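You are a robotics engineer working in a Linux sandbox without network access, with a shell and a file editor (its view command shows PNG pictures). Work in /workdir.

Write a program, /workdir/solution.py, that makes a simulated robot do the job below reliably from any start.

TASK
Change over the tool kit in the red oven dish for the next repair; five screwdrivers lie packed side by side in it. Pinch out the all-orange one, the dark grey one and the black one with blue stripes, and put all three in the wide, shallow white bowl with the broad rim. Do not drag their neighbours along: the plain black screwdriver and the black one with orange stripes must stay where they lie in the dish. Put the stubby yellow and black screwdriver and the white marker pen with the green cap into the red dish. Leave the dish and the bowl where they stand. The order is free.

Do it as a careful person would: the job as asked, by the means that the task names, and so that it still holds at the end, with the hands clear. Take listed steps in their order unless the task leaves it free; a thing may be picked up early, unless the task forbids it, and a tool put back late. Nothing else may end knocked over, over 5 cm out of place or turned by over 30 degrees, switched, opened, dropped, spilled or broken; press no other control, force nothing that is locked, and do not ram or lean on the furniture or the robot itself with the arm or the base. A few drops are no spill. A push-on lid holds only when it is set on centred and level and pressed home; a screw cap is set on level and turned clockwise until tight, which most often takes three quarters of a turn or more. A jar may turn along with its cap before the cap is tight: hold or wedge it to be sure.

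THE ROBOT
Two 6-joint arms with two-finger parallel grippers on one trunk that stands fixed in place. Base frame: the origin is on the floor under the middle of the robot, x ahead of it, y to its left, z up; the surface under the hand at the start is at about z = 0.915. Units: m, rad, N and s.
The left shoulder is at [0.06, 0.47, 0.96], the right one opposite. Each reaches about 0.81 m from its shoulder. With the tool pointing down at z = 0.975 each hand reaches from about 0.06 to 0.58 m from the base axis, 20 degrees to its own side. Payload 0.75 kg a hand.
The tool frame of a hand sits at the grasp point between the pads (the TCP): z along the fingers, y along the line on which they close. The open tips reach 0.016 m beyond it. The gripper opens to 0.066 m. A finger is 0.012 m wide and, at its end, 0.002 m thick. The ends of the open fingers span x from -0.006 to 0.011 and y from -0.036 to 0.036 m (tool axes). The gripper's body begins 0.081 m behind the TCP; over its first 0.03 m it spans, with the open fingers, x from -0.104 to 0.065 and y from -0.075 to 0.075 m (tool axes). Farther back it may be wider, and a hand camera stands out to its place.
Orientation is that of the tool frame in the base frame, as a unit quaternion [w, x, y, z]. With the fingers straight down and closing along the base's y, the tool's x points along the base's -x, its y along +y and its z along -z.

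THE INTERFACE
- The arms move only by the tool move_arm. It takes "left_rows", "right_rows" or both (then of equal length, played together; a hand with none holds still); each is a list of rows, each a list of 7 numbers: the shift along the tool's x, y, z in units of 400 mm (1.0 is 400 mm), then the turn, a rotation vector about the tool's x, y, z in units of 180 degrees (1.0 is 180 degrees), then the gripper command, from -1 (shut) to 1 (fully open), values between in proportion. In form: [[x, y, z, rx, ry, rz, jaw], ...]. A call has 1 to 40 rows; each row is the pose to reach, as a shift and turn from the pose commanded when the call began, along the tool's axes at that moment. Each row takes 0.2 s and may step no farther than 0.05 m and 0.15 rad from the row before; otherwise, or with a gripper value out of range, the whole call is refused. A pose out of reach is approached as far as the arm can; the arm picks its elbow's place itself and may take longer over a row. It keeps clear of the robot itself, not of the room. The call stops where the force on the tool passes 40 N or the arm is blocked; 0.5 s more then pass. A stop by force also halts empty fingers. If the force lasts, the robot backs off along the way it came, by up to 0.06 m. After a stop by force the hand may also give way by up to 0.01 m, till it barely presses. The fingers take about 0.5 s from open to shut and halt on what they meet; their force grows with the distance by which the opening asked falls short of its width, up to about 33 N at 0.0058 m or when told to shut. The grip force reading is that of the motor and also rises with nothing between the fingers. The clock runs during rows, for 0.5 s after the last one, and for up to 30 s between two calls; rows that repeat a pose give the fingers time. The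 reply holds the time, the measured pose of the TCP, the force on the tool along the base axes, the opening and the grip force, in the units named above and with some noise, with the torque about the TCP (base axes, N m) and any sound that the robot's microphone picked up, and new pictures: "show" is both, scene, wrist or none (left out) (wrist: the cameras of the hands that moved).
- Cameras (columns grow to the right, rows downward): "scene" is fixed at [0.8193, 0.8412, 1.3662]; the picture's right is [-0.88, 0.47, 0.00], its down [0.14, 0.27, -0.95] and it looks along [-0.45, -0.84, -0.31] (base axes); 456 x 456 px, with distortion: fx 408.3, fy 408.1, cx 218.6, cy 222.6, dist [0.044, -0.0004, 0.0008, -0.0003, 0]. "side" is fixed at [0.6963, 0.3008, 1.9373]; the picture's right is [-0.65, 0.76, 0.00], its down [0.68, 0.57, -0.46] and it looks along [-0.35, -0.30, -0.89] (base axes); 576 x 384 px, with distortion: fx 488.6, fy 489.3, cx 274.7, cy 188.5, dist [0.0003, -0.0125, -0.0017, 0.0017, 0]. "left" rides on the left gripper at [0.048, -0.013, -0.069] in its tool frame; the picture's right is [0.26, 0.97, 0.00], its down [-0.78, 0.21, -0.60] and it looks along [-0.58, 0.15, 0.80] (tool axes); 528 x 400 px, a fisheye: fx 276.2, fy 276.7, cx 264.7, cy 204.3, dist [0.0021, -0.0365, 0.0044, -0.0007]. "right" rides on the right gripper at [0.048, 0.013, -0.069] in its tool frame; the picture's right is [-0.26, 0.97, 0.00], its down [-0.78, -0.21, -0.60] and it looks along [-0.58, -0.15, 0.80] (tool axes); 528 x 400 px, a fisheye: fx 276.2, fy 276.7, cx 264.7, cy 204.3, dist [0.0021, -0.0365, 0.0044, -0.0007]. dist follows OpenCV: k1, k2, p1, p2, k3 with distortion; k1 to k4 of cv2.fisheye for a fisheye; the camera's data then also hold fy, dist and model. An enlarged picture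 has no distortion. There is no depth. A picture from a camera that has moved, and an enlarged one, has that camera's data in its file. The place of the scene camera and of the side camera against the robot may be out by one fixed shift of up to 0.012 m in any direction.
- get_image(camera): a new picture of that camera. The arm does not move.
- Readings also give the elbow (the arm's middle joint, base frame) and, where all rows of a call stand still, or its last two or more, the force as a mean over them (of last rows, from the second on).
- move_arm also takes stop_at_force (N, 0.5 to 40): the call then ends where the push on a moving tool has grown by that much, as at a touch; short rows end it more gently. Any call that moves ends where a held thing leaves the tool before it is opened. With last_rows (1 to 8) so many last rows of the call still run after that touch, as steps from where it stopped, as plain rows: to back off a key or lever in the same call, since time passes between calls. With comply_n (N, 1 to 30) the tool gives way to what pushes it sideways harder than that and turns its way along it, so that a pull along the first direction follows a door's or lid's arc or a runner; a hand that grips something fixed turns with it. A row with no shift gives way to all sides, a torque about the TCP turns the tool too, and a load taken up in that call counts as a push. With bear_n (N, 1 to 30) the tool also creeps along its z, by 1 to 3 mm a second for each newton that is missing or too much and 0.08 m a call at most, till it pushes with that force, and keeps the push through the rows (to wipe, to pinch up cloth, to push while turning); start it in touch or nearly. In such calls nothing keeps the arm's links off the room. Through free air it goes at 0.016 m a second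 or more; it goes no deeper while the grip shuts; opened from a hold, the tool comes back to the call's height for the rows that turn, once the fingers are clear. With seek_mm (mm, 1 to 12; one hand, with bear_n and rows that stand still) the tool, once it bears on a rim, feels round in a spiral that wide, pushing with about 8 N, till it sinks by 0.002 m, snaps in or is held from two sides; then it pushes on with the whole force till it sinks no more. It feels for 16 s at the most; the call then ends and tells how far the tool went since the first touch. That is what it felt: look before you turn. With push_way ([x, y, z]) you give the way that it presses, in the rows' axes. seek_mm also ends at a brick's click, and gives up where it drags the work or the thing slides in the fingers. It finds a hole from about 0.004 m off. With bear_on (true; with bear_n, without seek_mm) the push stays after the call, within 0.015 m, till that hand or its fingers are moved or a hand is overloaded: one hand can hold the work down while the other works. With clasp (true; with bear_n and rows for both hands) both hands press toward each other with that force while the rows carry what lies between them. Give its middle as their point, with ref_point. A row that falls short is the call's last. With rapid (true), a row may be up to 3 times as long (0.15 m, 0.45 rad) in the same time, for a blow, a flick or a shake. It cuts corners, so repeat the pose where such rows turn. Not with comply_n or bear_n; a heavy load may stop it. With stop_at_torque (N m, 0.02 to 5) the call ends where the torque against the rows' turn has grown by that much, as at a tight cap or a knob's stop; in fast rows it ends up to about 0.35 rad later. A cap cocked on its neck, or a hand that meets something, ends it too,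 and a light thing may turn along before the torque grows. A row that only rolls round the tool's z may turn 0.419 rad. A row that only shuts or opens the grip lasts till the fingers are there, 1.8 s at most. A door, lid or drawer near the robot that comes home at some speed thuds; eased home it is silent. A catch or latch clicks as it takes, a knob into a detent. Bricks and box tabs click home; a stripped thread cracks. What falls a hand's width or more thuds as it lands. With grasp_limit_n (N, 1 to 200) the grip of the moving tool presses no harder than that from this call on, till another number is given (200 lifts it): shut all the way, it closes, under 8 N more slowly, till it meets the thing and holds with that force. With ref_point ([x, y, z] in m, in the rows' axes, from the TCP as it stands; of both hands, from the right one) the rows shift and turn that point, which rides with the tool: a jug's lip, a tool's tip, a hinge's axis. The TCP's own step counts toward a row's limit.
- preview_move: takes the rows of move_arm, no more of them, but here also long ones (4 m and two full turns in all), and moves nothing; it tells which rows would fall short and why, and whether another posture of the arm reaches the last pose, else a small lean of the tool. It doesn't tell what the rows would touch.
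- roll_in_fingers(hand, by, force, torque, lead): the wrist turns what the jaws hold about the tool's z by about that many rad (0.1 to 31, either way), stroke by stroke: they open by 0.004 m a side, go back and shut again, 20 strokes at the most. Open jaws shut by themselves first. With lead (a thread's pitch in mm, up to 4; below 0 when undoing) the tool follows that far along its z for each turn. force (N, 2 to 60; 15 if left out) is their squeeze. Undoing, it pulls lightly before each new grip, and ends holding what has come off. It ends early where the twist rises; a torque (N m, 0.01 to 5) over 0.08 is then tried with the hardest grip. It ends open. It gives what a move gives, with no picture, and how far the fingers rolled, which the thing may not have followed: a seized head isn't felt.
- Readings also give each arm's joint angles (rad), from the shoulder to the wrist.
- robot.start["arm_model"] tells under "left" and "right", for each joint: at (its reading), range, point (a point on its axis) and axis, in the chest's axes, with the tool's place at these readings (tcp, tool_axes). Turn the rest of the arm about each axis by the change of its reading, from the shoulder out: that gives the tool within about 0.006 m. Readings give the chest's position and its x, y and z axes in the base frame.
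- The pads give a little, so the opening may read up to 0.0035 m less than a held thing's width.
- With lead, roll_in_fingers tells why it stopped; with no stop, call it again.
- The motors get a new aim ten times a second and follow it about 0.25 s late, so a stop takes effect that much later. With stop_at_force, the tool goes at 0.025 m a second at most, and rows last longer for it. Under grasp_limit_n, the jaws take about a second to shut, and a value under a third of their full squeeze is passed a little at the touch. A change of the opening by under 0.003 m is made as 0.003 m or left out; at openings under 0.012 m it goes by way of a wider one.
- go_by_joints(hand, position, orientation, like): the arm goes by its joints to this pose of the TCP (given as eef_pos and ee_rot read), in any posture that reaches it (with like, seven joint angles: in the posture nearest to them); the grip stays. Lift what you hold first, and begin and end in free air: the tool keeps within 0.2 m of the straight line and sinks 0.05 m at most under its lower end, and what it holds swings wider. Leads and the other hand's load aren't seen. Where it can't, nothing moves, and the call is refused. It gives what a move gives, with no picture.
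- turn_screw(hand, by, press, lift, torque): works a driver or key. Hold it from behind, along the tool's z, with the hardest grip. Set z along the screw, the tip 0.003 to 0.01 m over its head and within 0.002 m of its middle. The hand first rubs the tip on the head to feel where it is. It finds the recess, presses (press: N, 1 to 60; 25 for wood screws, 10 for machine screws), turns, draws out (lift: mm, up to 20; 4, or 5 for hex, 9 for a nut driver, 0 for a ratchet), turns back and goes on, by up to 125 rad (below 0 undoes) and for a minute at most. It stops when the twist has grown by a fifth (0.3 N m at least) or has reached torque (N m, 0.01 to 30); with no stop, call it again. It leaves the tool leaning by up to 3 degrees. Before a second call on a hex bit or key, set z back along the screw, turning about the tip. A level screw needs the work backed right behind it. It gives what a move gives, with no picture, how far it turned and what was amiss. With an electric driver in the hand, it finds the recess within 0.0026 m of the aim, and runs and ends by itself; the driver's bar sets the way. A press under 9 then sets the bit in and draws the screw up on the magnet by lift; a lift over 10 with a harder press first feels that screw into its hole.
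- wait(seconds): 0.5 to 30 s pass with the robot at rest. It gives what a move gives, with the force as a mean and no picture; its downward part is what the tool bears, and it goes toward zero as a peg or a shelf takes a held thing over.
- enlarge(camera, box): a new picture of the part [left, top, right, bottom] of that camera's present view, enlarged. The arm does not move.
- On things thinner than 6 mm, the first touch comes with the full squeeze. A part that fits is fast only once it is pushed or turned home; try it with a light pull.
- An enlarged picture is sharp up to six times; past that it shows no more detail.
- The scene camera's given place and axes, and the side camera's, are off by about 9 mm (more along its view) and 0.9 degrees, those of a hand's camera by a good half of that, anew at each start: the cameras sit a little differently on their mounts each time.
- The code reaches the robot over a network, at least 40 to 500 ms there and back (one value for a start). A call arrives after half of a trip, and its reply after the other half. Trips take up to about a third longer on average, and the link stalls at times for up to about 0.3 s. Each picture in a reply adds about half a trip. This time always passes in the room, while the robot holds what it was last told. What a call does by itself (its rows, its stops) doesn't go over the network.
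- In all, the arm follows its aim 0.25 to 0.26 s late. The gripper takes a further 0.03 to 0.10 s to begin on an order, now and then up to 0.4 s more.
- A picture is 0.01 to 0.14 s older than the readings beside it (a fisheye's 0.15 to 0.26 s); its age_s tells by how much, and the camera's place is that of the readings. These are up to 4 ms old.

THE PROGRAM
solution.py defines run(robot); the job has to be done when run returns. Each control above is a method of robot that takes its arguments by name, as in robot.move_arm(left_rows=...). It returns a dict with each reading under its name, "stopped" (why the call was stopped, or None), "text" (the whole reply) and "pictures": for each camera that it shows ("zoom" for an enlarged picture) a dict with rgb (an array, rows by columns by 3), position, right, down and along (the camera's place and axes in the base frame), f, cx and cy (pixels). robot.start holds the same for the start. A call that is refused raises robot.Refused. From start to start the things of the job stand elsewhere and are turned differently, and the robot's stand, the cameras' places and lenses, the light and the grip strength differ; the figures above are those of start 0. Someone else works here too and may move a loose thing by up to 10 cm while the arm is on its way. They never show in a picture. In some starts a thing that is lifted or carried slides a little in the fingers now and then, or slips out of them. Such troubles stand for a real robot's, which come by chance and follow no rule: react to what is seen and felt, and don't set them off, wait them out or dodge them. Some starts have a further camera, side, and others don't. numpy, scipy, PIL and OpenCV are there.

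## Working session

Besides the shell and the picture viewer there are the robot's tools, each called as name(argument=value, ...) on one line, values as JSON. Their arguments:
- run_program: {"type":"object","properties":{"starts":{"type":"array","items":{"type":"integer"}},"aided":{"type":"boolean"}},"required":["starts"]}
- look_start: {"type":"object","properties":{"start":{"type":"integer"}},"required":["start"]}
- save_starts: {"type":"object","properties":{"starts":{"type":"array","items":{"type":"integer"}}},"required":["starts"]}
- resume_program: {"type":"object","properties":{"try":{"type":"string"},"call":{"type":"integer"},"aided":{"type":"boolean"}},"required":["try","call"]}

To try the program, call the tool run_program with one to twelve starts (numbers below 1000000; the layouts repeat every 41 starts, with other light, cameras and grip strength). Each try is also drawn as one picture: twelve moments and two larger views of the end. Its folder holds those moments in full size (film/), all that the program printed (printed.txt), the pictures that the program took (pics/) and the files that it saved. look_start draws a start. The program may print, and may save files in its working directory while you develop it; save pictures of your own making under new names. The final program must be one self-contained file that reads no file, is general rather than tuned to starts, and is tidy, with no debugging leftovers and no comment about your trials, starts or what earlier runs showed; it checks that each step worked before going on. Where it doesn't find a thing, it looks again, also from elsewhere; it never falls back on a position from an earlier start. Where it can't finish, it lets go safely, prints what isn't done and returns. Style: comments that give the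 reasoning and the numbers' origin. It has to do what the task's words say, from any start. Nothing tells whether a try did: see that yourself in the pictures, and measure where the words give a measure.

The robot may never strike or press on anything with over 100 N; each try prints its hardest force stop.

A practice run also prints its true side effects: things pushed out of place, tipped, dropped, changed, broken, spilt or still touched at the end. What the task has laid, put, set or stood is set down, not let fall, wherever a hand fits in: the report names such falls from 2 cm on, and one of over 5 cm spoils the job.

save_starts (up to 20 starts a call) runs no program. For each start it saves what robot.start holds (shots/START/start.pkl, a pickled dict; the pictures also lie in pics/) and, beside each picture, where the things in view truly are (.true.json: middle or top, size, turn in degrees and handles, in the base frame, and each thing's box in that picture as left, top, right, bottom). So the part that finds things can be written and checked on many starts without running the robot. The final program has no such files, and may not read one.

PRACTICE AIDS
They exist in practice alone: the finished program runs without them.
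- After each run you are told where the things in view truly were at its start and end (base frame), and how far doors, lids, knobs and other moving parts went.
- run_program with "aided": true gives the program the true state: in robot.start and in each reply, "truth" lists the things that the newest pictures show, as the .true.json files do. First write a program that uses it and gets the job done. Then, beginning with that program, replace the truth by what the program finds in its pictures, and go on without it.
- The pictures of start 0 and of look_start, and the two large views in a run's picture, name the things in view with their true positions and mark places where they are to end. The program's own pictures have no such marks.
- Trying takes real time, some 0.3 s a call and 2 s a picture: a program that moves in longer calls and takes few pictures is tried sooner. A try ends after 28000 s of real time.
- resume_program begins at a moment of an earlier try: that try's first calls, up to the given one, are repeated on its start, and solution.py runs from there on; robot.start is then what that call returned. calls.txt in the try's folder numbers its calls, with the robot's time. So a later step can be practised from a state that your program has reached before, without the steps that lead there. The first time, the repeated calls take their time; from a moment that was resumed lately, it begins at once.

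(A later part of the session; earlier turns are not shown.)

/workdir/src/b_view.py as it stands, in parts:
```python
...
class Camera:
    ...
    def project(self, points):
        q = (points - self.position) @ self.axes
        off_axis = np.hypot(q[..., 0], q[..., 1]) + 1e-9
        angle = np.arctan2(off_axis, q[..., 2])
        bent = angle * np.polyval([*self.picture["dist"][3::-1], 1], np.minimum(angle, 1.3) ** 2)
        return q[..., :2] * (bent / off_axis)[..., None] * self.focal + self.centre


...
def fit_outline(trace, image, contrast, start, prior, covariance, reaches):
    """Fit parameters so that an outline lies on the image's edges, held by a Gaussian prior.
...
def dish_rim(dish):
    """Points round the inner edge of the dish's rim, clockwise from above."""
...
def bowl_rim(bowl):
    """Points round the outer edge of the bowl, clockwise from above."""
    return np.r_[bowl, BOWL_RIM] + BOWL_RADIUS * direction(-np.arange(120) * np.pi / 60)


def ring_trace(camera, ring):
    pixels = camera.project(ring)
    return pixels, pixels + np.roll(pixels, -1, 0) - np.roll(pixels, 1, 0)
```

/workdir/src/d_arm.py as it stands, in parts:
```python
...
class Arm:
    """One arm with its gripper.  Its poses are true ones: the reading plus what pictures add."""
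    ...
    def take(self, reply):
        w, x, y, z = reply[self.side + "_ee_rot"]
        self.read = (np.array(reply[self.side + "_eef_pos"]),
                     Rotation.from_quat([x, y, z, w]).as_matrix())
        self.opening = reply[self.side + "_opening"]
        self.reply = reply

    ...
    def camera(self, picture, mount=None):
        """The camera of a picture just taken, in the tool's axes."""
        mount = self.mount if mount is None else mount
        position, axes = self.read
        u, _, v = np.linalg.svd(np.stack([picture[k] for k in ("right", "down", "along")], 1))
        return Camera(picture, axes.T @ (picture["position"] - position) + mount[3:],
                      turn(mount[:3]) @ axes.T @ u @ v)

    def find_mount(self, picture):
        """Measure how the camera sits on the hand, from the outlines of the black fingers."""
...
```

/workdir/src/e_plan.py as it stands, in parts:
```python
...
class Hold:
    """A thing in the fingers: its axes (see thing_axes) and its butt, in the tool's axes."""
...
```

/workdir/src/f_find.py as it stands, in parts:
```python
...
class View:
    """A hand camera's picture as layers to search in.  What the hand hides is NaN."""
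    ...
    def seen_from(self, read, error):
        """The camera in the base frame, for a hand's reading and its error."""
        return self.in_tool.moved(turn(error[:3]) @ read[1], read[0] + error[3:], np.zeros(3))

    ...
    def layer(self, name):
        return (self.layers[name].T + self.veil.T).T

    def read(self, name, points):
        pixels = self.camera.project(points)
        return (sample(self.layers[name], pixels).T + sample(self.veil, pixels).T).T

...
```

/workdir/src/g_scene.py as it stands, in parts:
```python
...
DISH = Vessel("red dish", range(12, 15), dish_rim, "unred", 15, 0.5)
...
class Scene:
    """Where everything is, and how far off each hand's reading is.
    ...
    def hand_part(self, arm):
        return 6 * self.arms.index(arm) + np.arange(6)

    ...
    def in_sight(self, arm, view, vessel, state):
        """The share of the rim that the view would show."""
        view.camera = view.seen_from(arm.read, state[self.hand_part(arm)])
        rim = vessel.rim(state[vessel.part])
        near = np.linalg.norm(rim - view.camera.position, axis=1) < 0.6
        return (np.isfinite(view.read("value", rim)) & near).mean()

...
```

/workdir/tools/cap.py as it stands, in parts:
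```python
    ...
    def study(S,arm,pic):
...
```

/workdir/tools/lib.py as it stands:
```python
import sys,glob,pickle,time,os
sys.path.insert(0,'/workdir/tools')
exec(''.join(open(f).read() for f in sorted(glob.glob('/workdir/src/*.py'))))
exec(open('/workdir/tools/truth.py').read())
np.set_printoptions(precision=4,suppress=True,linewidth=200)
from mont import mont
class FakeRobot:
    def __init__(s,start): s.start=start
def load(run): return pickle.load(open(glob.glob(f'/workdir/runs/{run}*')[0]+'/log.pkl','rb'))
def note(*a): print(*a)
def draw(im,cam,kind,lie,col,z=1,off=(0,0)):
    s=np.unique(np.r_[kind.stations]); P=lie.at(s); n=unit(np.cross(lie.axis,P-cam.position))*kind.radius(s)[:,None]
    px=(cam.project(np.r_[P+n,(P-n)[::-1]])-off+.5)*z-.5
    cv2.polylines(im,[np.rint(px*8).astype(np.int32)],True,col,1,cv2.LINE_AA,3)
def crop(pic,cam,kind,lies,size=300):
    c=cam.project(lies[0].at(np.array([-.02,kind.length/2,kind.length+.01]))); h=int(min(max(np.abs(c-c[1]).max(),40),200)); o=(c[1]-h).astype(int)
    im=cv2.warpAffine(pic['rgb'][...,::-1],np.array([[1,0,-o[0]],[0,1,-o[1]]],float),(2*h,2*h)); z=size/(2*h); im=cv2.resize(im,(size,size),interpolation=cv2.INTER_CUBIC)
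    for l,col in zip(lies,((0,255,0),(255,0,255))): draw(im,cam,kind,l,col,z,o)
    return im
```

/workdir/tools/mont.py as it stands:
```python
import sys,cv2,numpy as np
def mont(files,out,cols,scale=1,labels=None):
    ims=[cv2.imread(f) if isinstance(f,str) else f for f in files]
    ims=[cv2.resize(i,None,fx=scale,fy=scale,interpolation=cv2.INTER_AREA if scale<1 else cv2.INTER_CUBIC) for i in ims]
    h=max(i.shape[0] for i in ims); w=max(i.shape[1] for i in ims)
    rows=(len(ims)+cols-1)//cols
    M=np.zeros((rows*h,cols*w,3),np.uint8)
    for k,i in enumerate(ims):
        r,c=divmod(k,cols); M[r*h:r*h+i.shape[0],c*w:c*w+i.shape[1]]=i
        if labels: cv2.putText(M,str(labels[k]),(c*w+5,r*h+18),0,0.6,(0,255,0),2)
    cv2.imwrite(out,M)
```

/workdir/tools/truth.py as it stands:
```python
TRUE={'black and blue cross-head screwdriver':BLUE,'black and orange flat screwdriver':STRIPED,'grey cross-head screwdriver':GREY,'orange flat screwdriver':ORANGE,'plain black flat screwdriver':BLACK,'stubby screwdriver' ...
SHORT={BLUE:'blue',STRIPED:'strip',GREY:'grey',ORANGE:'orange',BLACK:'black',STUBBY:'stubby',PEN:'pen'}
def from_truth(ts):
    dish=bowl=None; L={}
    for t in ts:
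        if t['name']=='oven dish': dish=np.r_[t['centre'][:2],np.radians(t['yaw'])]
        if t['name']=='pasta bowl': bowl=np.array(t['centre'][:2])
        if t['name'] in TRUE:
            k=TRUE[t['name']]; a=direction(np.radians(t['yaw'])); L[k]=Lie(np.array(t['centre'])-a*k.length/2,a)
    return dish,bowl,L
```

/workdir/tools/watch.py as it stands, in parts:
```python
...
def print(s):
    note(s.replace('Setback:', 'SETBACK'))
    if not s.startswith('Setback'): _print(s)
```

View /workdir/view/a.png

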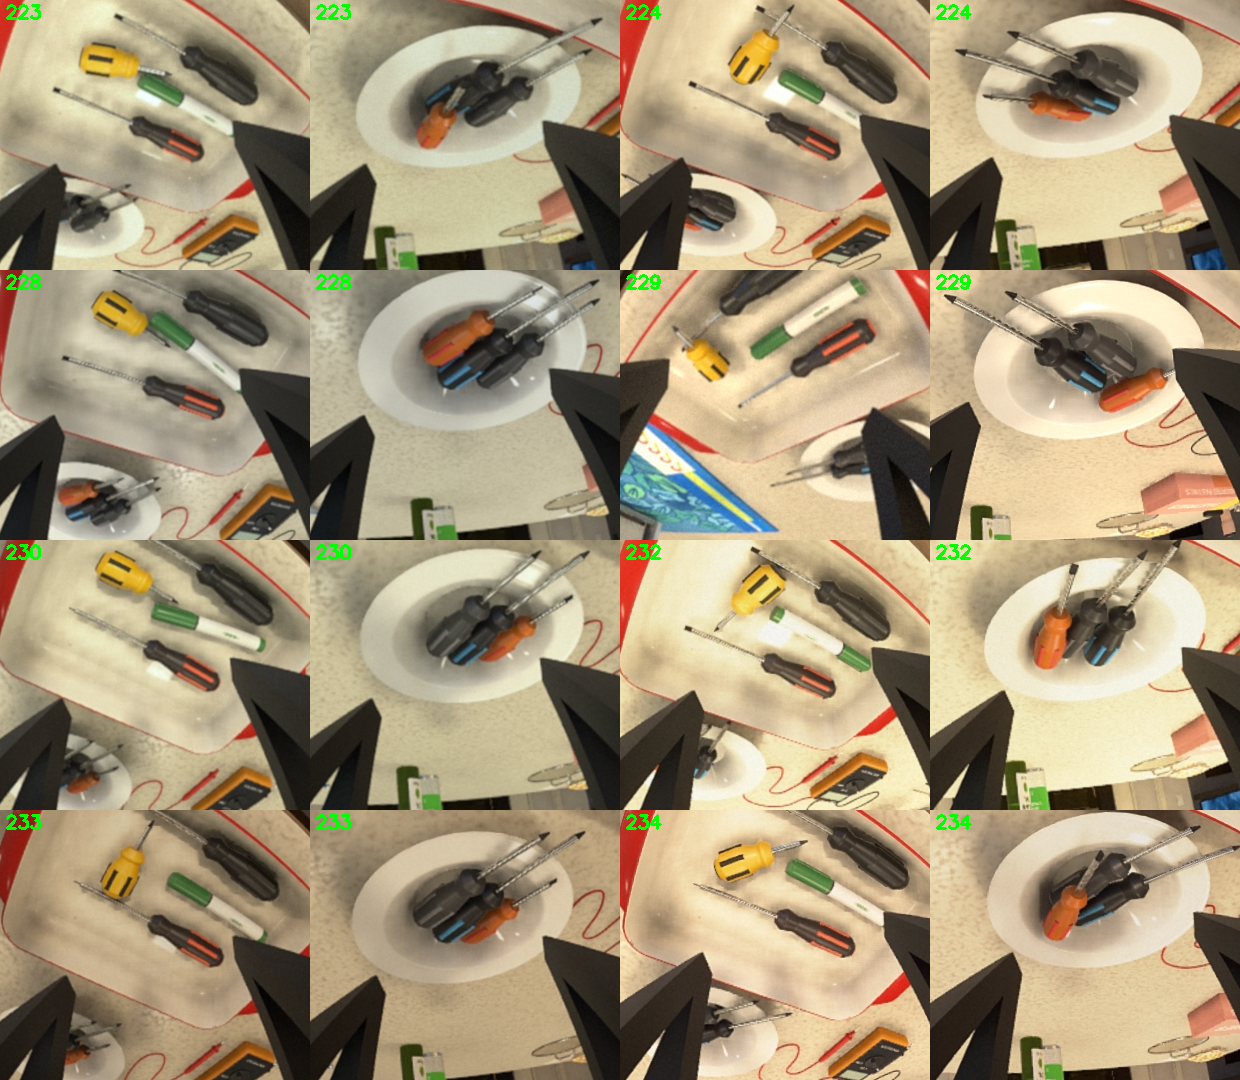

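```bash
cd /workdir && cat tools/watch.py | head -80; head -c 2500 runs/020_start229/printed.txt
```

```text
_T = {}
def _report(S, arm, tag):
    ts = arm.reply.get('truth')
    s = f'{tag} {arm.side[0]} z={arm.read[0][2]:.3f} err={np.round(arm.error * 1e3).astype(int)} lost={[SHORT.get(k, k.name[:5]) for k in S.lost]}'
    s += ' rims %.2f %.2f' % (S.seen.get(DISH, 0), S.seen.get(BOWL, 0))
    if S.across: s += ' across %s' % [SHORT[k] for k in S.across]
    seen = {k: v for k, v in S.seen.items() if k in SHORT}
    if ts:
        _T.update({t['name']: t for t in ts}); d, b, _ = from_truth(_T.values()); Lt = from_truth(ts)[2]
        if d is not None and S.place_of(DISH) is not None:
            dd = S.dish.copy(); dd[2] = d[2] + wrap(2 * (dd[2] - d[2])) / 2
            def off(p, q): return np.round(1e3 * np.r_[in_dish_axes(dd, p) - in_dish_axes(d, q), (p - q)[2:]]).astype(int)
            if b is not None and S.place_of(BOWL) is not None: s += ' bowl%s' % off(S.bowl, b)
            for k, sc in seen.items():
                if k in Lt: s += ' %s %.2f%s' % (SHORT[k], sc, off(S.lies[k].at(k.length / 2), Lt[k].at(k.length / 2)))
                else: s += ' %s %.2f?' % (SHORT[k], sc)
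            if arm.load in Lt: s += ' HELD%s' % off(arm.hold.lie(*arm.pose).at(arm.load.length / 2), Lt[arm.load].at(arm.load.length / 2)) + ' slope %.0f tilt %s' % (np.degrees(np.arcsin(arm.hold.lie(*arm.pose).axis[2])), [t.get('tilt') for t in ts if TRUE.get(t['name']) is arm.load][0])
    else: s += ' ' + ' '.join('%s %.2f' % (SHORT[k], sc) for k, sc in seen.items())
    note(s)
def _after(owner, name, f):
    g = owner[name] if isinstance(owner, dict) else getattr(owner, name)
    def w(*a, **k):
        r = g(*a, **k); f(r, *a); return r
    if isinstance(owner, dict): owner[name] = w
    else: setattr(owner, name, w)
def _studied(v, S, arm, picture): S._arm = arm; _report(S, arm, 'look')
_after(Scene, 'study', _studied)
_after(Scene, 'seek', lambda r, S, view, kinds: kinds and _report(S, S._arm, 'seek'))
def _q(arm, m): return arm.joints(*arm.as_read(m.position, m.axes))[2:].round(2)
_after(globals(), 'best_transfer', lambda r, arms, src, kind, *a: r[0] and note('== plan', SHORT[kind], r[0].side, r[1].cost, r[1].hold.axes[:, 0].round(2), r[1].hold.butt.round(3), r[1].axes[:, 2].round(2), _q(*r)))
_after(Job, 'aim_again', lambda r, J, arm, kind, g: note('again', kind in J.scene.seen, r.cost, ((r.position - g.position) * 1e3).round(1)))
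_after(Job, 'plan_release', lambda r, J, arm, *a: note('release', r.cost, r.position, r.axes[:, 2].round(2), _q(arm, r)))
_after(Pattern, 'in_fingers', lambda r, P, view, pose, h: note('inhand', 0, np.degrees(rotvec(r.axes @ h.axes.T)[1]), ((r.butt - h.butt) * 1e3).round(1)))
_setjaw, _letgo = Arm.set_jaw, Job.let_go
def _wjaw(arm, opening):
    if opening == 0: note('at grasp', ((arm.pose[0] - arm.errand.position) * 1e3).round(1), 'F', arm.reply[arm.side + '_force'][2])
    _setjaw(arm, opening)
    if opening == 0: note('shut', arm.opening, arm.errand.hold.width, arm.reply[arm.side + '_grip_force'])
def _wletgo(J, arm, opening):
    if arm.errand: note('at release', ((arm.pose[0] - arm.errand.position) * 1e3).round(1), 'F', arm.reply[arm.side + '_force'][2])
    _letgo(J, arm, opening)
Arm.set_jaw, Job.let_go = _wjaw, _wletgo
_print = print
def print(s):
    note(s.replace('Setback:', 'SETBACK'))
    if not s.startswith('Setback'): _print(s)
```

```bash
cd /workdir && head -c 1800 runs/020_start233/printed.txt; cat tools/calls.py; cat tools/show.py
```

```text
exec(open('/workdir/tools/lib.py').read())
L=load(sys.argv[1]); a,b=int(sys.argv[2]),int(sys.argv[3])
arms={h:Arm(FakeRobot(L[0][2]),h) for h in('left','right')}
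for i in range(a,b+1):
    m,kw,r=L[i]
    for h in arms:
        if h+'_rows' in kw:
            A=arms[h]; A.take(r); print(i,h[0],len(kw[h+'_rows']),A.read[0].round(3),'z',A.read[1][:,2].round(2),'q',np.array(r[h+'_joint angles']).round(2),'F',np.array(r[h+'_force']).round(0),round(r[h+'_opening'],4),r['stopped'] or '',[l for l in r['text'].split('\n') if not l.startswith(('left','right','chest','time','truth')) and 'pics' not in l][:2])
import sys,pickle; sys.path.insert(0,'tools')
from mont import mont
run=sys.argv[1]; L=pickle.load(open(f'runs/{run}/log.pkl','rb'))
ids=[int(x) for x in sys.argv[2].split(',')] if len(sys.argv)>2 and sys.argv[2]!='all' else [i for i,l in enumerate(L) if l[2].get('pictures')]
ims=[];lab=[]
for i in ids:
    for c,p in L[i][2]['pictures'].items():
        if i==0 and c!='right': continue
        ims.append(p['rgb'][...,::-1].copy()); lab.append(f'{i} {c}')
mont(ims,'view/a.png',int(sys.argv[3]) if len(sys.argv)>3 else 3,float(sys.argv[4]) if len(sys.argv)>4 else 1,lab)
```

```bash
cd /workdir && ls runs/020_start229 | head; cat tools/devlog.py | head -30; head -30 runs/020_start229/notes.txt | cut -c1-330
```

```text
calls.txt
film
film.png
log.pkl
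notes.txt
pics
printed.txt
solution.py


import pickle as _pickle, traceback as _tb, time as _time
class _Logged:
    def __init__(s, robot):
        s._r = robot; s.start = robot.start; s.Refused = robot.Refused
        s.log = [('start', {}, robot.start)]
    def __getattr__(s, name):
        f = getattr(s._r, name)
        def call(**kw):
            r = f(**kw); s.log.append((name, kw, r))
            if r.get('stopped'): note('STOP', name, r['stopped'])
            return r
        return call
_notes = []
_LOG = [None]
def note(*a):
    np.set_printoptions(precision=4, suppress=True, linewidth=200)
    n = len(_LOG[0].log) - 1 if _LOG[0] else 0
    _notes.append('%3d ' % n + ' '.join(('%.4f' % x) if isinstance(x, (float, np.floating)) else str(x) for x in a))
_run = run
def run(robot):
    r = _LOG[0] = _Logged(robot); t0 = _time.process_time()
    try:
        _run(r)
    except Exception:
        note(_tb.format_exc()); print('CRASH', _tb.format_exc()[-400:])
    note('cpu', _time.process_time() - t0)
    open('notes.txt', 'w').write('\n'.join(_notes) + '\n')
    _pickle.dump(r.log, open('log.pkl', 'wb'))
  0 look l z=1.162 err=[14 12 -4  0  0  2] lost=['orange', 'strip', 'grey', 'stubby', 'pen', 'black', 'blue'] rims 0.63 0.65 bowl[0 1]
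  0 seek l z=1.162 err=[14 12 -4  0  0  2] lost=['orange', 'strip', 'grey', 'stubby', 'black', 'blue'] rims 0.63 0.65 bowl[0 1] pen 0.78[-3 -1  0]
  0 look r z=1.161 err=[-20  12 -14   5  -1  -2] lost=['orange', 'strip', 'grey', 'stubby', 'black', 'blue'] rims 0.72 0.65 bowl[0 1]
  0 seek r z=1.161 err=[-20  12 -14   5  -1  -2] lost=['orange', 'strip', 'grey', 'stubby', 'black', 'blue'] rims 0.72 0.65 bowl[0 1]
  3 look r z=1.134 err=[-12   7 -29  -2  10   1] lost=['orange', 'strip', 'grey', 'stubby', 'black', 'blue'] rims 0.59 0.44 bowl[0 1]
  3 seek r z=1.134 err=[-12   7 -29  -2  10   1] lost=[] rims 0.59 0.44 bowl[0 1] blue 0.59[ 1  3 -4] strip 0.58[ 0  2 -2] orange 0.51[ 0  1 -2] grey 0.46[ 2  2 -3] black 0.37[-3  0 -3] stubby 0.64[ 3  0 -2]
  3 == plan blue right 8.1129 [-0.97  0.   -0.26] [0.116 0.    0.041] [ 0.19  0.33 -0.92] [1.17 0.15 0.93 2.19]
  6 look r z=1.044 err=[-12   7 -29  -2  10   1] lost=['orange'] rims 0.00 0.00 bowl[0 1] blue 0.33[-16  12  -4] strip 0.31[-17   7  -2] grey 0.29[-17   6  -3] black 0.24[-20   0  -3]
  6 seek r z=1.044 err=[-12   7 -29  -2  10   1] lost=['orange'] rims 0.00 0.00 bowl[0 1] blue 0.40[-30  11  -4] strip 0.31[-17   7  -2] grey 0.29[-17   6  -3] black 0.24[-20   0  -3]
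  6 SETBACK the black screwdriver with blue stripes has moved.
  6 == plan blue right 12.1837 [-0.94  0.   -0.34] [0.113 0.    0.05 ] [ 0.29  0.4  -0.87] [1.18 0.13 0.75 2.23]
  8 look r z=1.039 err=[-15  10 -41 -10   9 -11] lost=['orange'] rims 0.19 0.00 bowl[0 1] blue 0.43[-30   0  -4] strip 0.51[-29   0  -2] grey 0.41[-27  -1  -4] black 0.38[-26  -2  -3]
  8 seek r z=1.039 err=[-15  10 -41 -10   9 -11] lost=['orange'] rims 0.19 0.00 bowl[0 1] blue 0.43[-27   0  -4] strip 0.51[-29   0  -2] grey 0.41[-27  -1  -4] black 0.38[-26  -2  -3]
  8 again True 2.6163 [-9.6 -5.2  0.1]
 11 look r z=0.985 err=[-15  10 -41 -10   9 -11] lost=['orange'] rims 0.00 0.00 bowl[0 1] blue 0.35[-27   1  -4] strip 0.27[-33   4  -2] grey 0.20[-31   0  -4] black 0.34[-34  -2  -4]
 11 again True 5.5081 [ 0.3 -0.3 -0.4]
 13 at grasp [-0.4  1.1 -0.1] F 0.3000
 14 shut 0.0043 0.0052 32.9000
 16 release 6.1651 [ 0.569  -0.1043  0.9681] [ 0.5  -0.07 -0.86] [ 0.55 -0.39  1.25  2.69]
 18 look r z=1.125 err=[-14  29 -33 -13  10 -11] lost=['orange', 'stubby'] rims 0.17 0.00 bowl[0 0] strip 0.43[-31  -1   0] grey 0.27[-31  -1  -1] HELD[-31   2  -7] slope 5 tilt 16
 18 inhand 0 -2.2918 [-0.2  0.   8.2]
 21 look r z=1.118 err=[ 22 -27 -27  -4  -3  -2] lost=['orange'] rims 0.21 0.45 bowl[-1 -1] stubby 0.71[-3 -2 -2] HELD[  0   1 -10] slope 56 tilt 58
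 21 seek r z=1.118 err=[ 22 -27 -27  -4  -3  -2] lost=['orange'] rims 0.21 0.45 bowl[-1 -1] stubby 0.71[-3 -2 -2] HELD[  0   1 -10] slope 56 tilt 58
 21 release 7.2430 [ 0.5661 -0.102   0.971 ] [ 0.55  0.04 -0.83] [ 0.65 -0.38  1.14  2.75]
 24 look r z=1.122 err=[ 15  15 -27 -15  -4  -4] lost=[] rims 0.19 0.00 bowl[ 0 -1] strip 0.50[-23  -3   0] orange 0.43[-22  -5   0] grey 0.34[-23  -5  -1] stubby 0.63[-21  -1  -2] HELD[-17   2  -3] slope 6 tilt 15
 24 inhand 0 0.0000 [-0.6  0.   1.4]
 24 release 6.8214 [ 0.5654 -0.1032  0.9723] [ 0.55  0.04 -0.83] [ 0.64 -0.4   1.1   2.76]
 27 at release [ 0.1 -0.2  0.2] F 6.1000
 33 look r z=1.075 err=[ -2   9 -37   0  -1   3] lost=[] rims 0.20 0.79 bowl[-1 -2] blue 0.48[-6  2 -2] stubby 0.77[-3 -3 -2]
 33 seek r z=1.075 err=[ -2   9 -37   0  -1   3] lost=[] rims 0.20 0.79 bowl[-1 -2] blue 0.53[-3 -2  1] stubby 0.77[-3 -3 -2]
```

```bash
cd /workdir && python tools/show.py 020_start229 3,6,8,11,18,21,24,33 4 0.7; python tools/calls.py 020_start229 1 12 | cut -c1-200
```

```text
1 l 9 [0.285 0.424 1.157] z [ 0.01 -0.03 -1.  ] q [ 0.18 -0.39  0.    1.63  0.03  1.88  0.25] F [10. -3. 10.] 0.066  []
2 r 10 [ 0.313 -0.101  1.135] z [ 0.15  0.23 -0.96] q [ 0.96  0.14  0.    1.16  0.01  1.55 -0.  ] F [11. 18. 12.] 0.066  []
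3 r 1 [ 0.313 -0.101  1.134] z [ 0.15  0.24 -0.96] q [ 0.96  0.14  0.    1.16  0.01  1.55 -0.  ] F [12. 17. 12.] 0.066  []
4 r 20 [ 0.41  -0.05   1.051] z [ 0.18  0.34 -0.92] q [0.84 0.41 0.   1.08 0.09 1.27 2.09] F [-14. -15.  -5.] 0.066  []
5 r 2 [ 0.42  -0.045  1.043] z [ 0.19  0.34 -0.92] q [0.83 0.44 0.   1.06 0.1  1.25 2.31] F [-10. -10.  -3.] 0.066  []
6 r 1 [ 0.421 -0.044  1.044] z [ 0.19  0.35 -0.92] q [0.83 0.44 0.   1.06 0.1  1.24 2.31] F [-5. -4.  1.] 0.066  []
7 r 2 [ 0.414 -0.026  1.04 ] z [ 0.28  0.41 -0.87] q [0.88 0.39 0.   1.18 0.05 1.05 2.36] F [16. 19.  6.] 0.066  []
8 r 1 [ 0.413 -0.026  1.039] z [ 0.28  0.41 -0.87] q [0.88 0.39 0.   1.19 0.05 1.05 2.36] F [16. 19.  6.] 0.066  []
9 r 3 [ 0.446 -0.045  1.029] z [ 0.1   0.41 -0.9 ] q [0.75 0.52 0.   0.98 0.25 1.26 2.26] F [-19. -16.  -9.] 0.0172  []
10 r 3 [ 0.448 -0.044  0.986] z [ 0.1   0.42 -0.9 ] q [0.75 0.53 0.   1.12 0.27 1.13 2.22] F [5. 3. 7.] 0.0172  []
11 r 1 [ 0.448 -0.044  0.985] z [ 0.1   0.42 -0.9 ] q [0.75 0.53 0.   1.12 0.27 1.13 2.22] F [5. 3. 7.] 0.0172  []
12 r 4 [ 0.446 -0.043  0.947] z [ 0.19  0.42 -0.89] q [0.78 0.51 0.   1.3  0.21 0.9  2.18] F [18. 17.  0.] 0.0254  []
```

View /workdir/view/a.png

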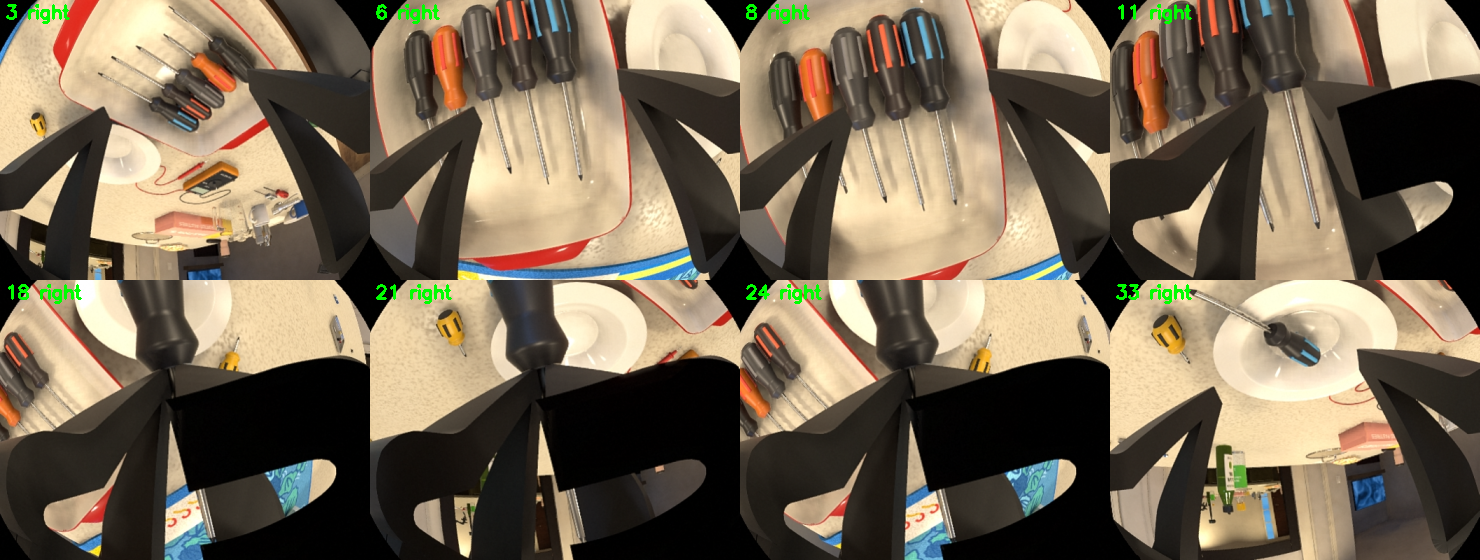

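```bash
cd /workdir && cat tools/cap.py | head -30; cat tools/ev5.py
```

```text
# re-run each logged try's own solution.py against its logged replies, capturing the inputs of track/in_fingers
import sys,glob,pickle,os,copy
import numpy as np, cv2
from multiprocessing import Pool
cv2.setNumThreads(1)
def one(d):
    L=pickle.load(open(d+'/log.pkl','rb'))
    import types; M=types.ModuleType('sol'); sys.modules['sol']=M; exec(open(d+'/solution.py').read(),M.__dict__)
    class R:
        start=L[0][2]; Refused=KeyError; i=0
        def move_arm(s,**kw): s.i+=1; return L[s.i][2]
    r=R(); out=[]; T={}; st=M.Scene.study
    def study(S,arm,pic):
        before={M.SHORT[k]:(l.butt.copy(),l.axis.copy()) for k,l in S.lies.items()}; s0=S.state.copy(); lost={M.SHORT.get(k) for k in S.lost}
        tr=M.Scene.track; snap={}
        def track(S_,view,kind):
            if not snap: snap.update({M.SHORT[k]:(l.butt.copy(),l.axis.copy()) for k,l in S.lies.items()})
            tr(S_,view,kind)
        M.Scene.track=track; v=st(S,arm,pic); M.Scene.track=tr
        T.update({t['name']:t for t in arm.reply['truth']})
        out.append(dict(i=r.i,side=arm.side,error=arm.error.copy(),mount=arm.mount.copy(),state=S.state.copy(),lies=snap,lost=lost,load=M.SHORT.get(arm.load),hold=arm.load and (arm.hold.axes,arm.hold.butt,arm.hold.width),truth=dict(T),now={t['name'] for t in arm.reply['truth']}))
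        return v
    M.Scene.study=study
    try: M._run(r)
    except Exception as e: print(d,repr(e))
    pickle.dump(out,open(d+'/snap.pkl','wb')); return d,r.i,len(L)-1
with Pool(2) as p: print(p.map(one,[os.path.dirname(f) for pre in sys.argv[1:] for f in sorted(glob.glob(f'runs/{pre}*/log.pkl'))]))
# replay the rims of logged runs through the present filter; errors of held things against the truth
exec(open('/workdir/tools/lib.py').read())
from multiprocessing import Pool
cv2.setNumThreads(1)
INV={v:k for k,v in SHORT.items()}
Scene.seek=lambda *a:None
def one(d):
    L=pickle.load(open(d+'/log.pkl','rb')); S=Scene(FakeRobot(L[0][2])); out=[]
    fr=Scene.find_rim; sights={}
    def frim(S,arm,view,vessel):
        fr(S,arm,view,vessel); sights[vessel]=S.in_sight(arm,view,vessel,S.state)
    S.find_rim=partial(frim,S)
    for s in pickle.load(open(d+'/snap.pkl','rb')):
        if s['i']==0: continue
        A=S.arms[s['side']=='right']; r=L[s['i']][2]; A.take(r); A.load=INV.get(s['load']); A.hold=s['load'] and Hold(*s['hold'])
        t0=time.process_time(); S.study(A,r['pictures'][A.side]); t0=time.process_time()-t0
        dt,b,Lt=from_truth(s['truth'].values())
        def rel(state,err):
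            dd=state[12:15].copy(); dd[2]=dt[2]+wrap(2*(dd[2]-dt[2]))/2
            pose=A.read[0]+err[3:],turn(err[:3])@A.read[1]
            p=A.hold.lie(*pose).at(A.load.length/2) if A.load else pose[0]+pose[1][:,2]*.1
            return np.r_[in_dish_axes(dd,p),p[2]]*1e3
        new,old=rel(S.state,A.error),rel(s['state'],s['error']); tr=None
        if A.load and A.load in Lt:
            q=Lt[A.load].at(A.load.length/2); tr=np.r_[in_dish_axes(dt,q),q[2]]*1e3
        out.append((d[5:],s['i'],s['load'],[(S.seen.get(v,0),sights.get(v,0)) for v in(DISH,BOWL)],new,old,tr,t0))
    return out
if __name__=='__main__':
    with Pool(2) as p: R=sum(p.map(one,[os.path.dirname(f) for pre in sys.argv[1:] for f in sorted(glob.glob(f'runs/{pre}*/snap.pkl'))]),[])
    pickle.dump(R,open('/tmp/R5.pkl','wb'))
    H=[r for r in R if r[6] is not None]
    for j,n in((4,'new'),(5,'old')):
        e=np.array([r[j]-r[6] for r in H]); print(n,len(e),e.mean(0).round(1),e.std(0).round(1),np.sort(np.linalg.norm(e[:,:2],axis=1))[-5:].round())
    print('t',np.mean([r[7] for r in R]))
    for r in R:
        goal=r[3][GOALS[INV[r[2]]] is BOWL] if r[2] else None
        if np.linalg.norm(r[4]-r[5])>4 or (goal and not goal[0]): print(r[0],r[1],r[2],np.round(r[3],2).ravel(),'new-old',(r[4]-r[5]).round(),'' if r[6] is None else 'new-true %s'%(r[4]-r[6]).round())
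    for v in(0,1):
        a=np.array([r[3][v] for r in R]); a=a[a[:,1]>.15]; print('share/sight',np.percentile(a[:,0]/a[:,1],[2,5,10,25,50,75]).round(2))
```

```bash
cd /workdir && python tools/cap.py 020 && cat > tools/rimdbg.py <<'E'
exec(open('/workdir/tools/lib.py').read())
run=sys.argv[1]; calls=[int(x) for x in sys.argv[2].split(',')]
INV={v:k for k,v in SHORT.items()}
Scene.seek=lambda *a:None
L=load(run); S=Scene(FakeRobot(L[0][2])); ims=[]
fit=Scene.fit_rim; on=[0]
def fr(S,arm,view,vessel,start,anew):
    o=fit(S,arm,view,vessel,start,anew)
    if on[0]:
        p=S.hand_part(arm); d=o[1]-S.state
        print(' ',vessel.name[:5],anew,'share %.2f sight %.2f'%(o[0],S.in_sight(arm,view,vessel,o[1])),(o[1][p]*1e3).round(),'surprise %.0f'%(d@np.linalg.solve(S.covariance,d)))
        if vessel is DISH: on.append(o[1])
    return o
Scene.fit_rim=fr
for s in pickle.load(open(glob.glob('runs/'+run+'*')[0]+'/snap.pkl','rb')):
    if s['i']==0: continue
    if s['i']>max(calls): break
    A=S.arms[s['side']=='right']; r=L[s['i']][2]; A.take(r); A.load=INV.get(s['load']); A.hold=s['load'] and Hold(*s['hold'])
    on[:]=[s['i'] in calls]; s0=S.state.copy()
    if on[0]: print(s['i'],'mount',(A.mount*1e3).round(1),'before',(A.error*1e3).round())
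    v=S.study(A,r['pictures'][A.side])
    if on[0]:
        im=cv2.resize(r['pictures'][A.side]['rgb'][...,::-1],None,fx=1.4,fy=1.4)
        for st,col in ((s0,(255,0,0)),(S.state,(0,200,0))):
            cam=v.seen_from(A.read,st[S.hand_part(A)])
            for ring in (dish_rim(st[12:15]),bowl_rim(st[15:17])):
                for p in cam.project(ring): cv2.circle(im,tuple(np.rint((p+.5)*1.4-.5).astype(int).tolist()),1,col,-1)
        ims.append(im)
mont(ims,'view/a.png',2,1,[str(c) for c in calls])
E
python tools/rimdbg.py 020_start229 3,6,8,24
```

```text
[('runs/020_start223', 142, 142), ('runs/020_start224', 150, 150), ('runs/020_start228', 119, 119), ('runs/020_start229', 134, 134), ('runs/020_start230', 119, 119), ('runs/020_start232', 126, 126), ('runs/020_start233', 146, 146), ('runs/020_start234', 120, 120)]
3 mount [-0.2  0.2 -0.9  0.8  2.4  2.4] before [-20.  12. -14.   5.  -1.  -2.]
  red d False share 0.59 sight 0.76 [ -6.  -7. -28.  -4.   8.  -2.] surprise 8
  red d False share 0.58 sight 0.76 [ -7.  -6. -28.  -4.   8.  -1.] surprise 8
  red d False share 0.59 sight 0.76 [ -6.  -7. -28.  -4.   8.  -2.] surprise 8
  red d False share 0.59 sight 0.76 [ -6.  -6. -28.  -4.   8.  -2.] surprise 8
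  red d False share 0.59 sight 0.76 [ -6.  -7. -28.  -4.   8.  -2.] surprise 8
  red d False share 0.59 sight 0.76 [ -6.  -7. -28.  -4.   8.  -2.] surprise 8
  red d False share 0.59 sight 0.76 [ -6.  -7. -28.  -4.   8.  -2.] surprise 8
  red d False share 0.59 sight 0.76 [ -6.  -7. -28.  -4.   8.  -2.] surprise 8
  red d True share 0.59 sight 0.76 [ -9. -10. -14.   5.  -2.  -2.] surprise 3344
  white False share 0.44 sight 0.74 [-12.   7. -29.  -2.  10.   1.] surprise 3
  white False share 0.44 sight 0.74 [-12.   7. -29.  -2.  10.   1.] surprise 3
  white False share 0.44 sight 0.74 [-12.   7. -29.  -2.  10.   1.] surprise 3
  white False share 0.44 sight 0.74 [-12.   7. -29.  -2.  10.   1.] surprise 3
  white False share 0.44 sight 0.74 [-12.   7. -29.  -2.  10.   1.] surprise 3
  white False share 0.44 sight 0.74 [-12.   7. -29.  -2.  10.   1.] surprise 3
  white False share 0.44 sight 0.74 [-12.   7. -29.  -2.  10.   1.] surprise 3
6 mount [-0.2  0.2 -0.9  0.8  2.4  2.4] before [-12.   7. -29.  -2.  10.   1.]
  red d False share 0.00 sight 0.38 [ -7.   3. -15.  -0.  10.   1.] surprise 0
  red d False share 0.00 sight 0.38 [ -7.   3. -15.  -0.  10.   1.] surprise 0
  red d False share 0.00 sight 0.37 [ -4.   4. -23.  -1.  10.  -0.] surprise 0
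  red d False share 0.00 sight 0.38 [ -7.   3. -15.  -0.  10.   1.] surprise 0
  red d False share 0.00 sight 0.38 [ -7.   3. -15.  -0.  10.   1.] surprise 0
  red d False share 0.00 sight 0.38 [ -7.   3. -15.  -0.  10.   1.] surprise 0
  red d False share 0.00 sight 0.38 [ -7.   3. -15.  -0.  10.   1.] surprise 0
  white False share 0.00 sight 0.57 [-10.   3. -31.  -2.   9.   1.] surprise 0
  white False share 0.00 sight 0.53 [-13.   1. -30.  -0.   9.   1.] surprise 0
  white False share 0.00 sight 0.57 [-11.   4. -31.  -2.   9.   1.] surprise 0
  white False share 0.00 sight 0.57 [-10.   3. -31.  -2.   9.   1.] surprise 0
  white False share 0.00 sight 0.57 [-10.   3. -31.  -2.   9.   1.] surprise 0
  white False share 0.00 sight 0.53 [-12.   1. -31.  -1.   9.   1.] surprise 0
  white False share 0.00 sight 0.53 [ -8.   6. -28.   1.   9.   1.] surprise 0
8 mount [-0.2  0.2 -0.9  0.8  2.4  2.4] before [-12.   7. -29.  -2.  10.   1.]
  red d False share 0.19 sight 0.28 [-15.  10. -41. -10.   9. -11.] surprise 6
  red d False share 0.18 sight 0.28 [-15.  10. -41. -10.   9. -11.] surprise 6
  red d False share 0.19 sight 0.28 [-15.  10. -41. -10.   9. -11.] surprise 6
  red d False share 0.00 sight 0.38 [-11.   1. -26.  -1.  10.  -0.] surprise 0
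  red d False share 0.19 sight 0.28 [-15.  10. -41. -10.   9. -11.] surprise 6
  red d False share 0.00 sight 0.38 [-11.   1. -26.  -1.  10.  -0.] surprise 0
  red d False share 0.19 sight 0.28 [-15.  10. -41. -10.   9. -11.] surprise 6
  white False share 0.00 sight 0.52 [-26.  21. -42.  -8.   8. -11.] surprise 1
  white False share 0.00 sight 0.52 [-27.  21. -42.  -8.   7. -11.] surprise 1
  white False share 0.00 sight 0.52 [-25.  23. -41.  -8.   8. -11.] surprise 1
  white False share 0.00 sight 0.52 [-26.  21. -42.  -8.   8. -11.] surprise 1
  white False share 0.00 sight 0.52 [-21.  24. -39.  -8.   8. -11.] surprise 0
  white False share 0.00 sight 0.52 [-26.  21. -42.  -8.   7. -11.] surprise 1
  white False share 0.00 sight 0.52 [-26.  22. -41.  -8.   8. -11.] surprise 1
24 mount [-0.2  0.2 -0.9  0.8  2.4  2.4] before [ -1.  -2. -33.  -3.   2.  -0.]
  red d False share 0.18 sight 0.27 [ -8.  40. -32. -13.   0.  -1.] surprise 5
  red d False share 0.00 sight 0.26 [ -1.  -2. -33.  -3.   2.  -0.] surprise 0
  red d False share 0.18 sight 0.27 [ -8.  40. -32. -13.   0.  -1.] surprise 5
  red d False share 0.18 sight 0.27 [ -8.  40. -32. -13.   0.  -1.] surprise 5
  red d False share 0.18 sight 0.27 [ -8.  40. -32. -13.   0.  -1.] surprise 5
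  red d False share 0.00 sight 0.26 [ -1.  -2. -33.  -3.   2.  -0.] surprise 0
  red d False share 0.00 sight 0.26 [ -1.  -2. -33.  -3.   2.  -0.] surprise 0
  white False share 0.00 sight 0.45 [-21.  24. -37. -16.  -1.   2.] surprise 1
  white False share 0.00 sight 0.47 [  7.  47. -27. -12.   3.  -4.] surprise 1
  white False share 0.00 sight 0.47 [  7.  46. -26. -12.   4.  -4.] surprise 1
  white False share 0.00 sight 0.47 [  6.  48. -26. -11.   4.  -4.] surprise 1
  white False share 0.00 sight 0.45 [-21.  24. -37. -16.  -2.   2.] surprise 1
  white False share 0.00 sight 0.45 [-21.  24. -36. -16.  -1.   2.] surprise 1
  white False share 0.00 sight 0.45 [-21.  24. -37. -16.  -1.   2.] surprise 1
```

View /workdir/view/a.png

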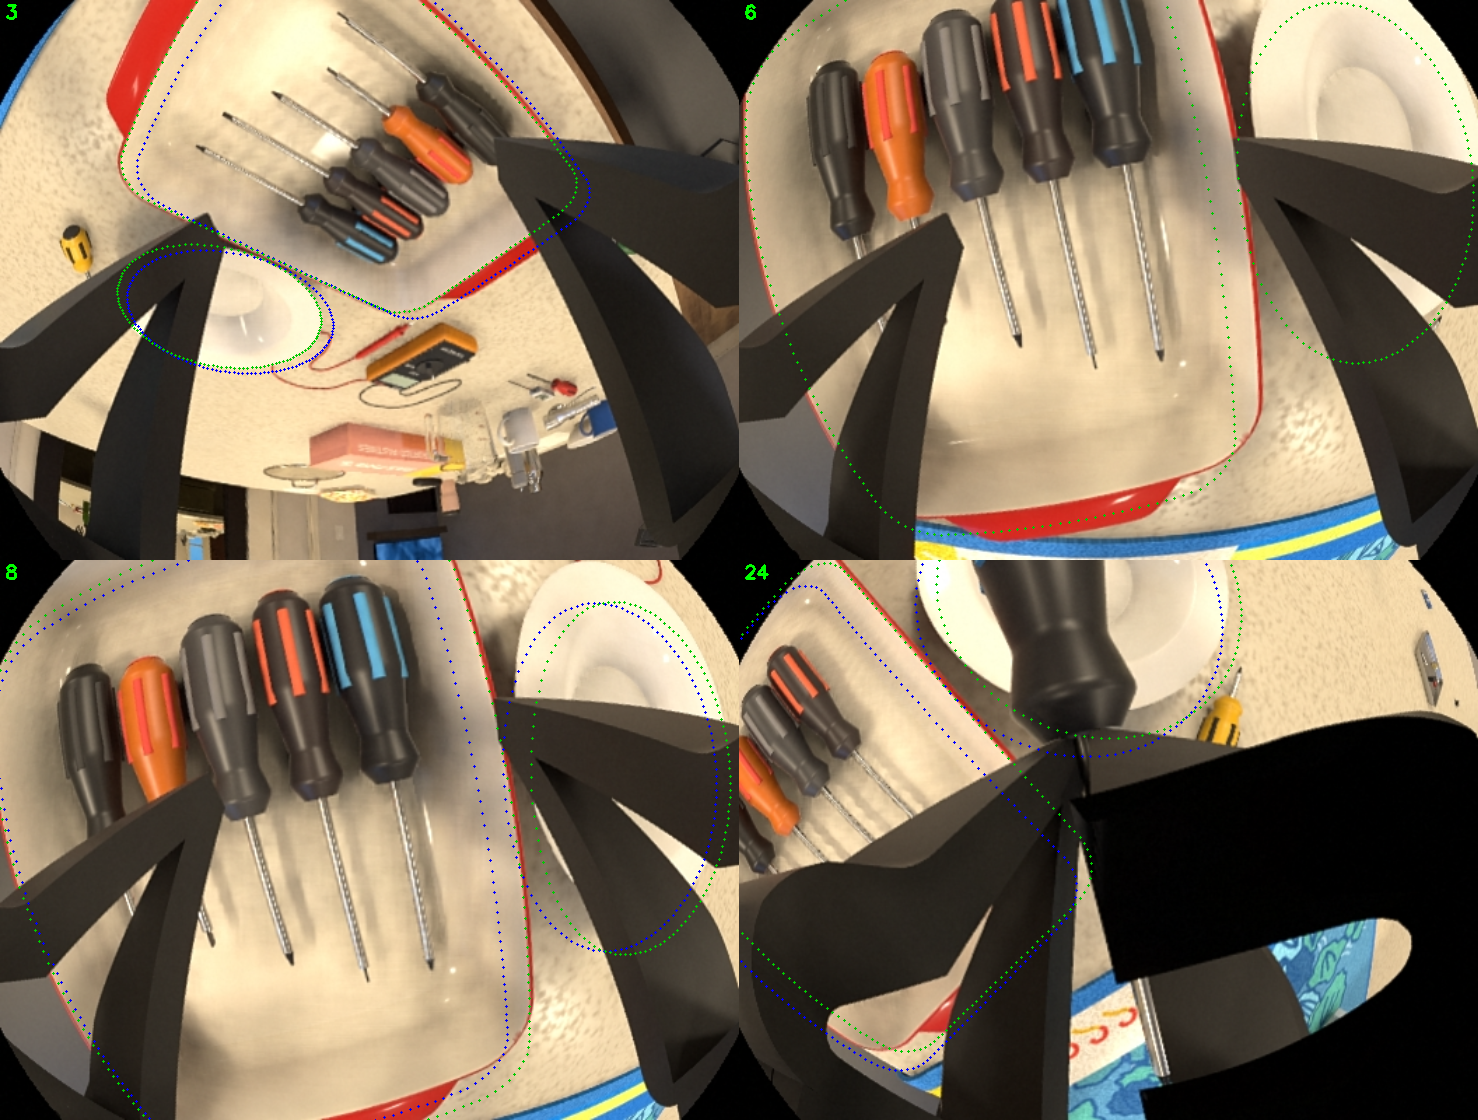

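```bash
cd /workdir; cat > /tmp/wide.py <<'E'
exec(open('/workdir/tools/lib.py').read())
run=sys.argv[1]; L=load(run); INV={v:k for k,v in SHORT.items()}
arms={h:Arm(FakeRobot(L[0][2]),h) for h in('left','right')}
for h,A in arms.items(): A.find_mount(L[0][2]['pictures'][h])
rng=np.random.default_rng(0)
for s in pickle.load(open(glob.glob('runs/'+run+'*')[0]+'/snap.pkl','rb')):
    if s['i']>int(sys.argv[2]) or s['side']!='right': continue
    A=arms[s['side']]; r=L[s['i']][2]; A.take(r); v=View(A.camera(r['pictures'][A.side]),A.opening)
    dt,b,Lt=from_truth(s['truth'].values())
    cov=np.diag(np.repeat([.06,.015],3)**2); best=(0,)
    for k in range(30):
        x0=rng.normal(size=6)*np.repeat([.05,.012],3)
        x,c,sh=fit_outline(lambda x:ring_trace(v.seen_from(A.read,x),dish_rim(dt)),v.layer('unred'),15,x0,np.zeros(6),cov,(22,14,9,5,3,3))
        x2,c2,sh2=fit_outline(lambda x:ring_trace(v.seen_from(A.read,x),bowl_rim(b)),v.layer('white'),8,x,x,c,(22,14,9,5,3,3))
        if sh+sh2>best[0]: best=(sh+sh2,sh,sh2,x2,c2)
    x=best[3]; print(s['i'],'%.2f %.2f'%best[1:3],(x*1e3).round(),'sd',(np.sqrt(best[4].diagonal())*1e3).round(),'tool',(np.r_[A.read[1].T@x[:3],A.read[1].T@x[3:]]*1e3).round(),np.array(r['right_joint angles']).round(2))
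E
python /tmp/wide.py 020_start229 70
```

```text
0 0.72 0.66 [-20.  13.   1.  18.  -1.  -2.] sd [6. 2. 2. 0. 2. 1.] tool [ 20.  13.  -1. -18.  -1.   2.] [1.05 0.39 0.   0.68 0.   2.09 1.05]
3 0.59 0.44 [-15.   6.  -3.  11.  13.   1.] sd [4. 4. 3. 1. 1. 1.] tool [  4.  16.   2. -17.  -2.   4.] [ 0.96  0.14  0.    1.16  0.01  1.55 -0.  ]
6 0.25 0.08 [  4. -24.   8.  -3. -15.  -8.] sd [10.  7.  6.  1.  2.  1.] tool [-20.   5. -15. -16.  -5.   2.] [0.83 0.44 0.   1.06 0.1  1.24 2.31]
8 0.19 0.45 [ -3.   9.   6.   2. -16. -11.] sd [9. 3. 7. 1. 2. 1.] tool [ 11.  -0.  -3. -19.  -1.   4.] [0.88 0.39 0.   1.19 0.05 1.05 2.36]
11 0.05 0.08 [-13.   1.   2.  -4. -16.  -5.] sd [53. 42. 24.  3.  4.  9.] tool [  3. -13.  -3. -17.  -4.  -3.] [0.75 0.53 0.   1.12 0.27 1.13 2.22]
18 0.18 0.37 [ -4.  38.  -0.   1. -14.  -1.] sd [29. 12.  5.  2.  6.  3.] tool [ 34. -18.  -1. -13.   6.   1.] [ 0.86  0.5   0.    0.75 -0.43  1.46  2.75]
21 0.22 0.48 [ 29. -34.   7.   9.   2.  -2.] sd [8. 5. 6. 1. 2. 2.] tool [ -4. -45.  -6.  -6.  -4.   6.] [ 0.62  0.39  0.    0.93  0.04  1.27 -0.07]
24 0.19 0.33 [  5.  57.  -1.   2. -15.   6.] sd [32. 12.  5.  2.  6.  3.] tool [ 54. -17.   5. -12.  10.  -4.] [ 0.87  0.49  0.    0.76 -0.4   1.48  2.76]
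33 0.20 0.60 [-8. 13. -2. 14.  8.  5.] sd [4. 3. 6. 1. 1. 1.] tool [ -1.  15.   3. -16.  -2.   6.] [ 0.65  0.37  0.    1.13  0.    1.02 -0.04]
36 0.21 0.12 [  5. -17.  -2.  -5. -13. -12.] sd [10. 22.  7.  3.  2.  1.] tool [-16.   5.  -6. -17.  -6.   5.] [0.85 0.4  0.   1.12 0.3  1.28 2.36]
40 0.03 0.03 [ 0. 31.  1. -5.  1. -7.] sd [45. 39. 48. 12. 10.  9.] tool [28. -0. 13. -2. -6.  6.] [0.84 0.38 0.   1.42 0.26 0.93 2.29]
46 0.14 0.31 [  8.  17.   3.   0. -19.  -6.] sd [22. 30.  7.  3.  4.  9.] tool [ 18.   5.   4. -19.   1.   4.] [ 0.88  0.47  0.    0.85 -0.38  1.4   2.62]
55 0.19 0.69 [-2. 10. -1. 14.  7.  3.] sd [5. 4. 6. 1. 1. 1.] tool [ -4.  10.   3. -14.  -3.   6.] [ 0.66  0.44  0.    1.    0.03  1.11 -0.05]
58 0.29 0.08 [  1.  15.   2.  -0. -14. -10.] sd [14. 30.  7.  4.  4.  3.] tool [ 14.   1.   4. -17.  -0.   3.] [0.92 0.28 0.   1.3  0.24 1.22 2.47]
61 0.09 0.00 [ 3. -7.  2.  4.  0. -5.] sd [39. 58. 46. 12. 15. 10.] tool [-6.  3. -5. -2.  4.  5.] [0.88 0.33 0.   1.44 0.28 1.02 2.34]
69 0.00 0.21 [-15.  17.  20. -12.   5. -10.] sd [29. 27. 54.  5.  7.  4.] tool [ -8. -26. -13. -16.  -0.   4.] [ 0.64  0.37  0.    1.06  0.17  1.03 -2.53]
```

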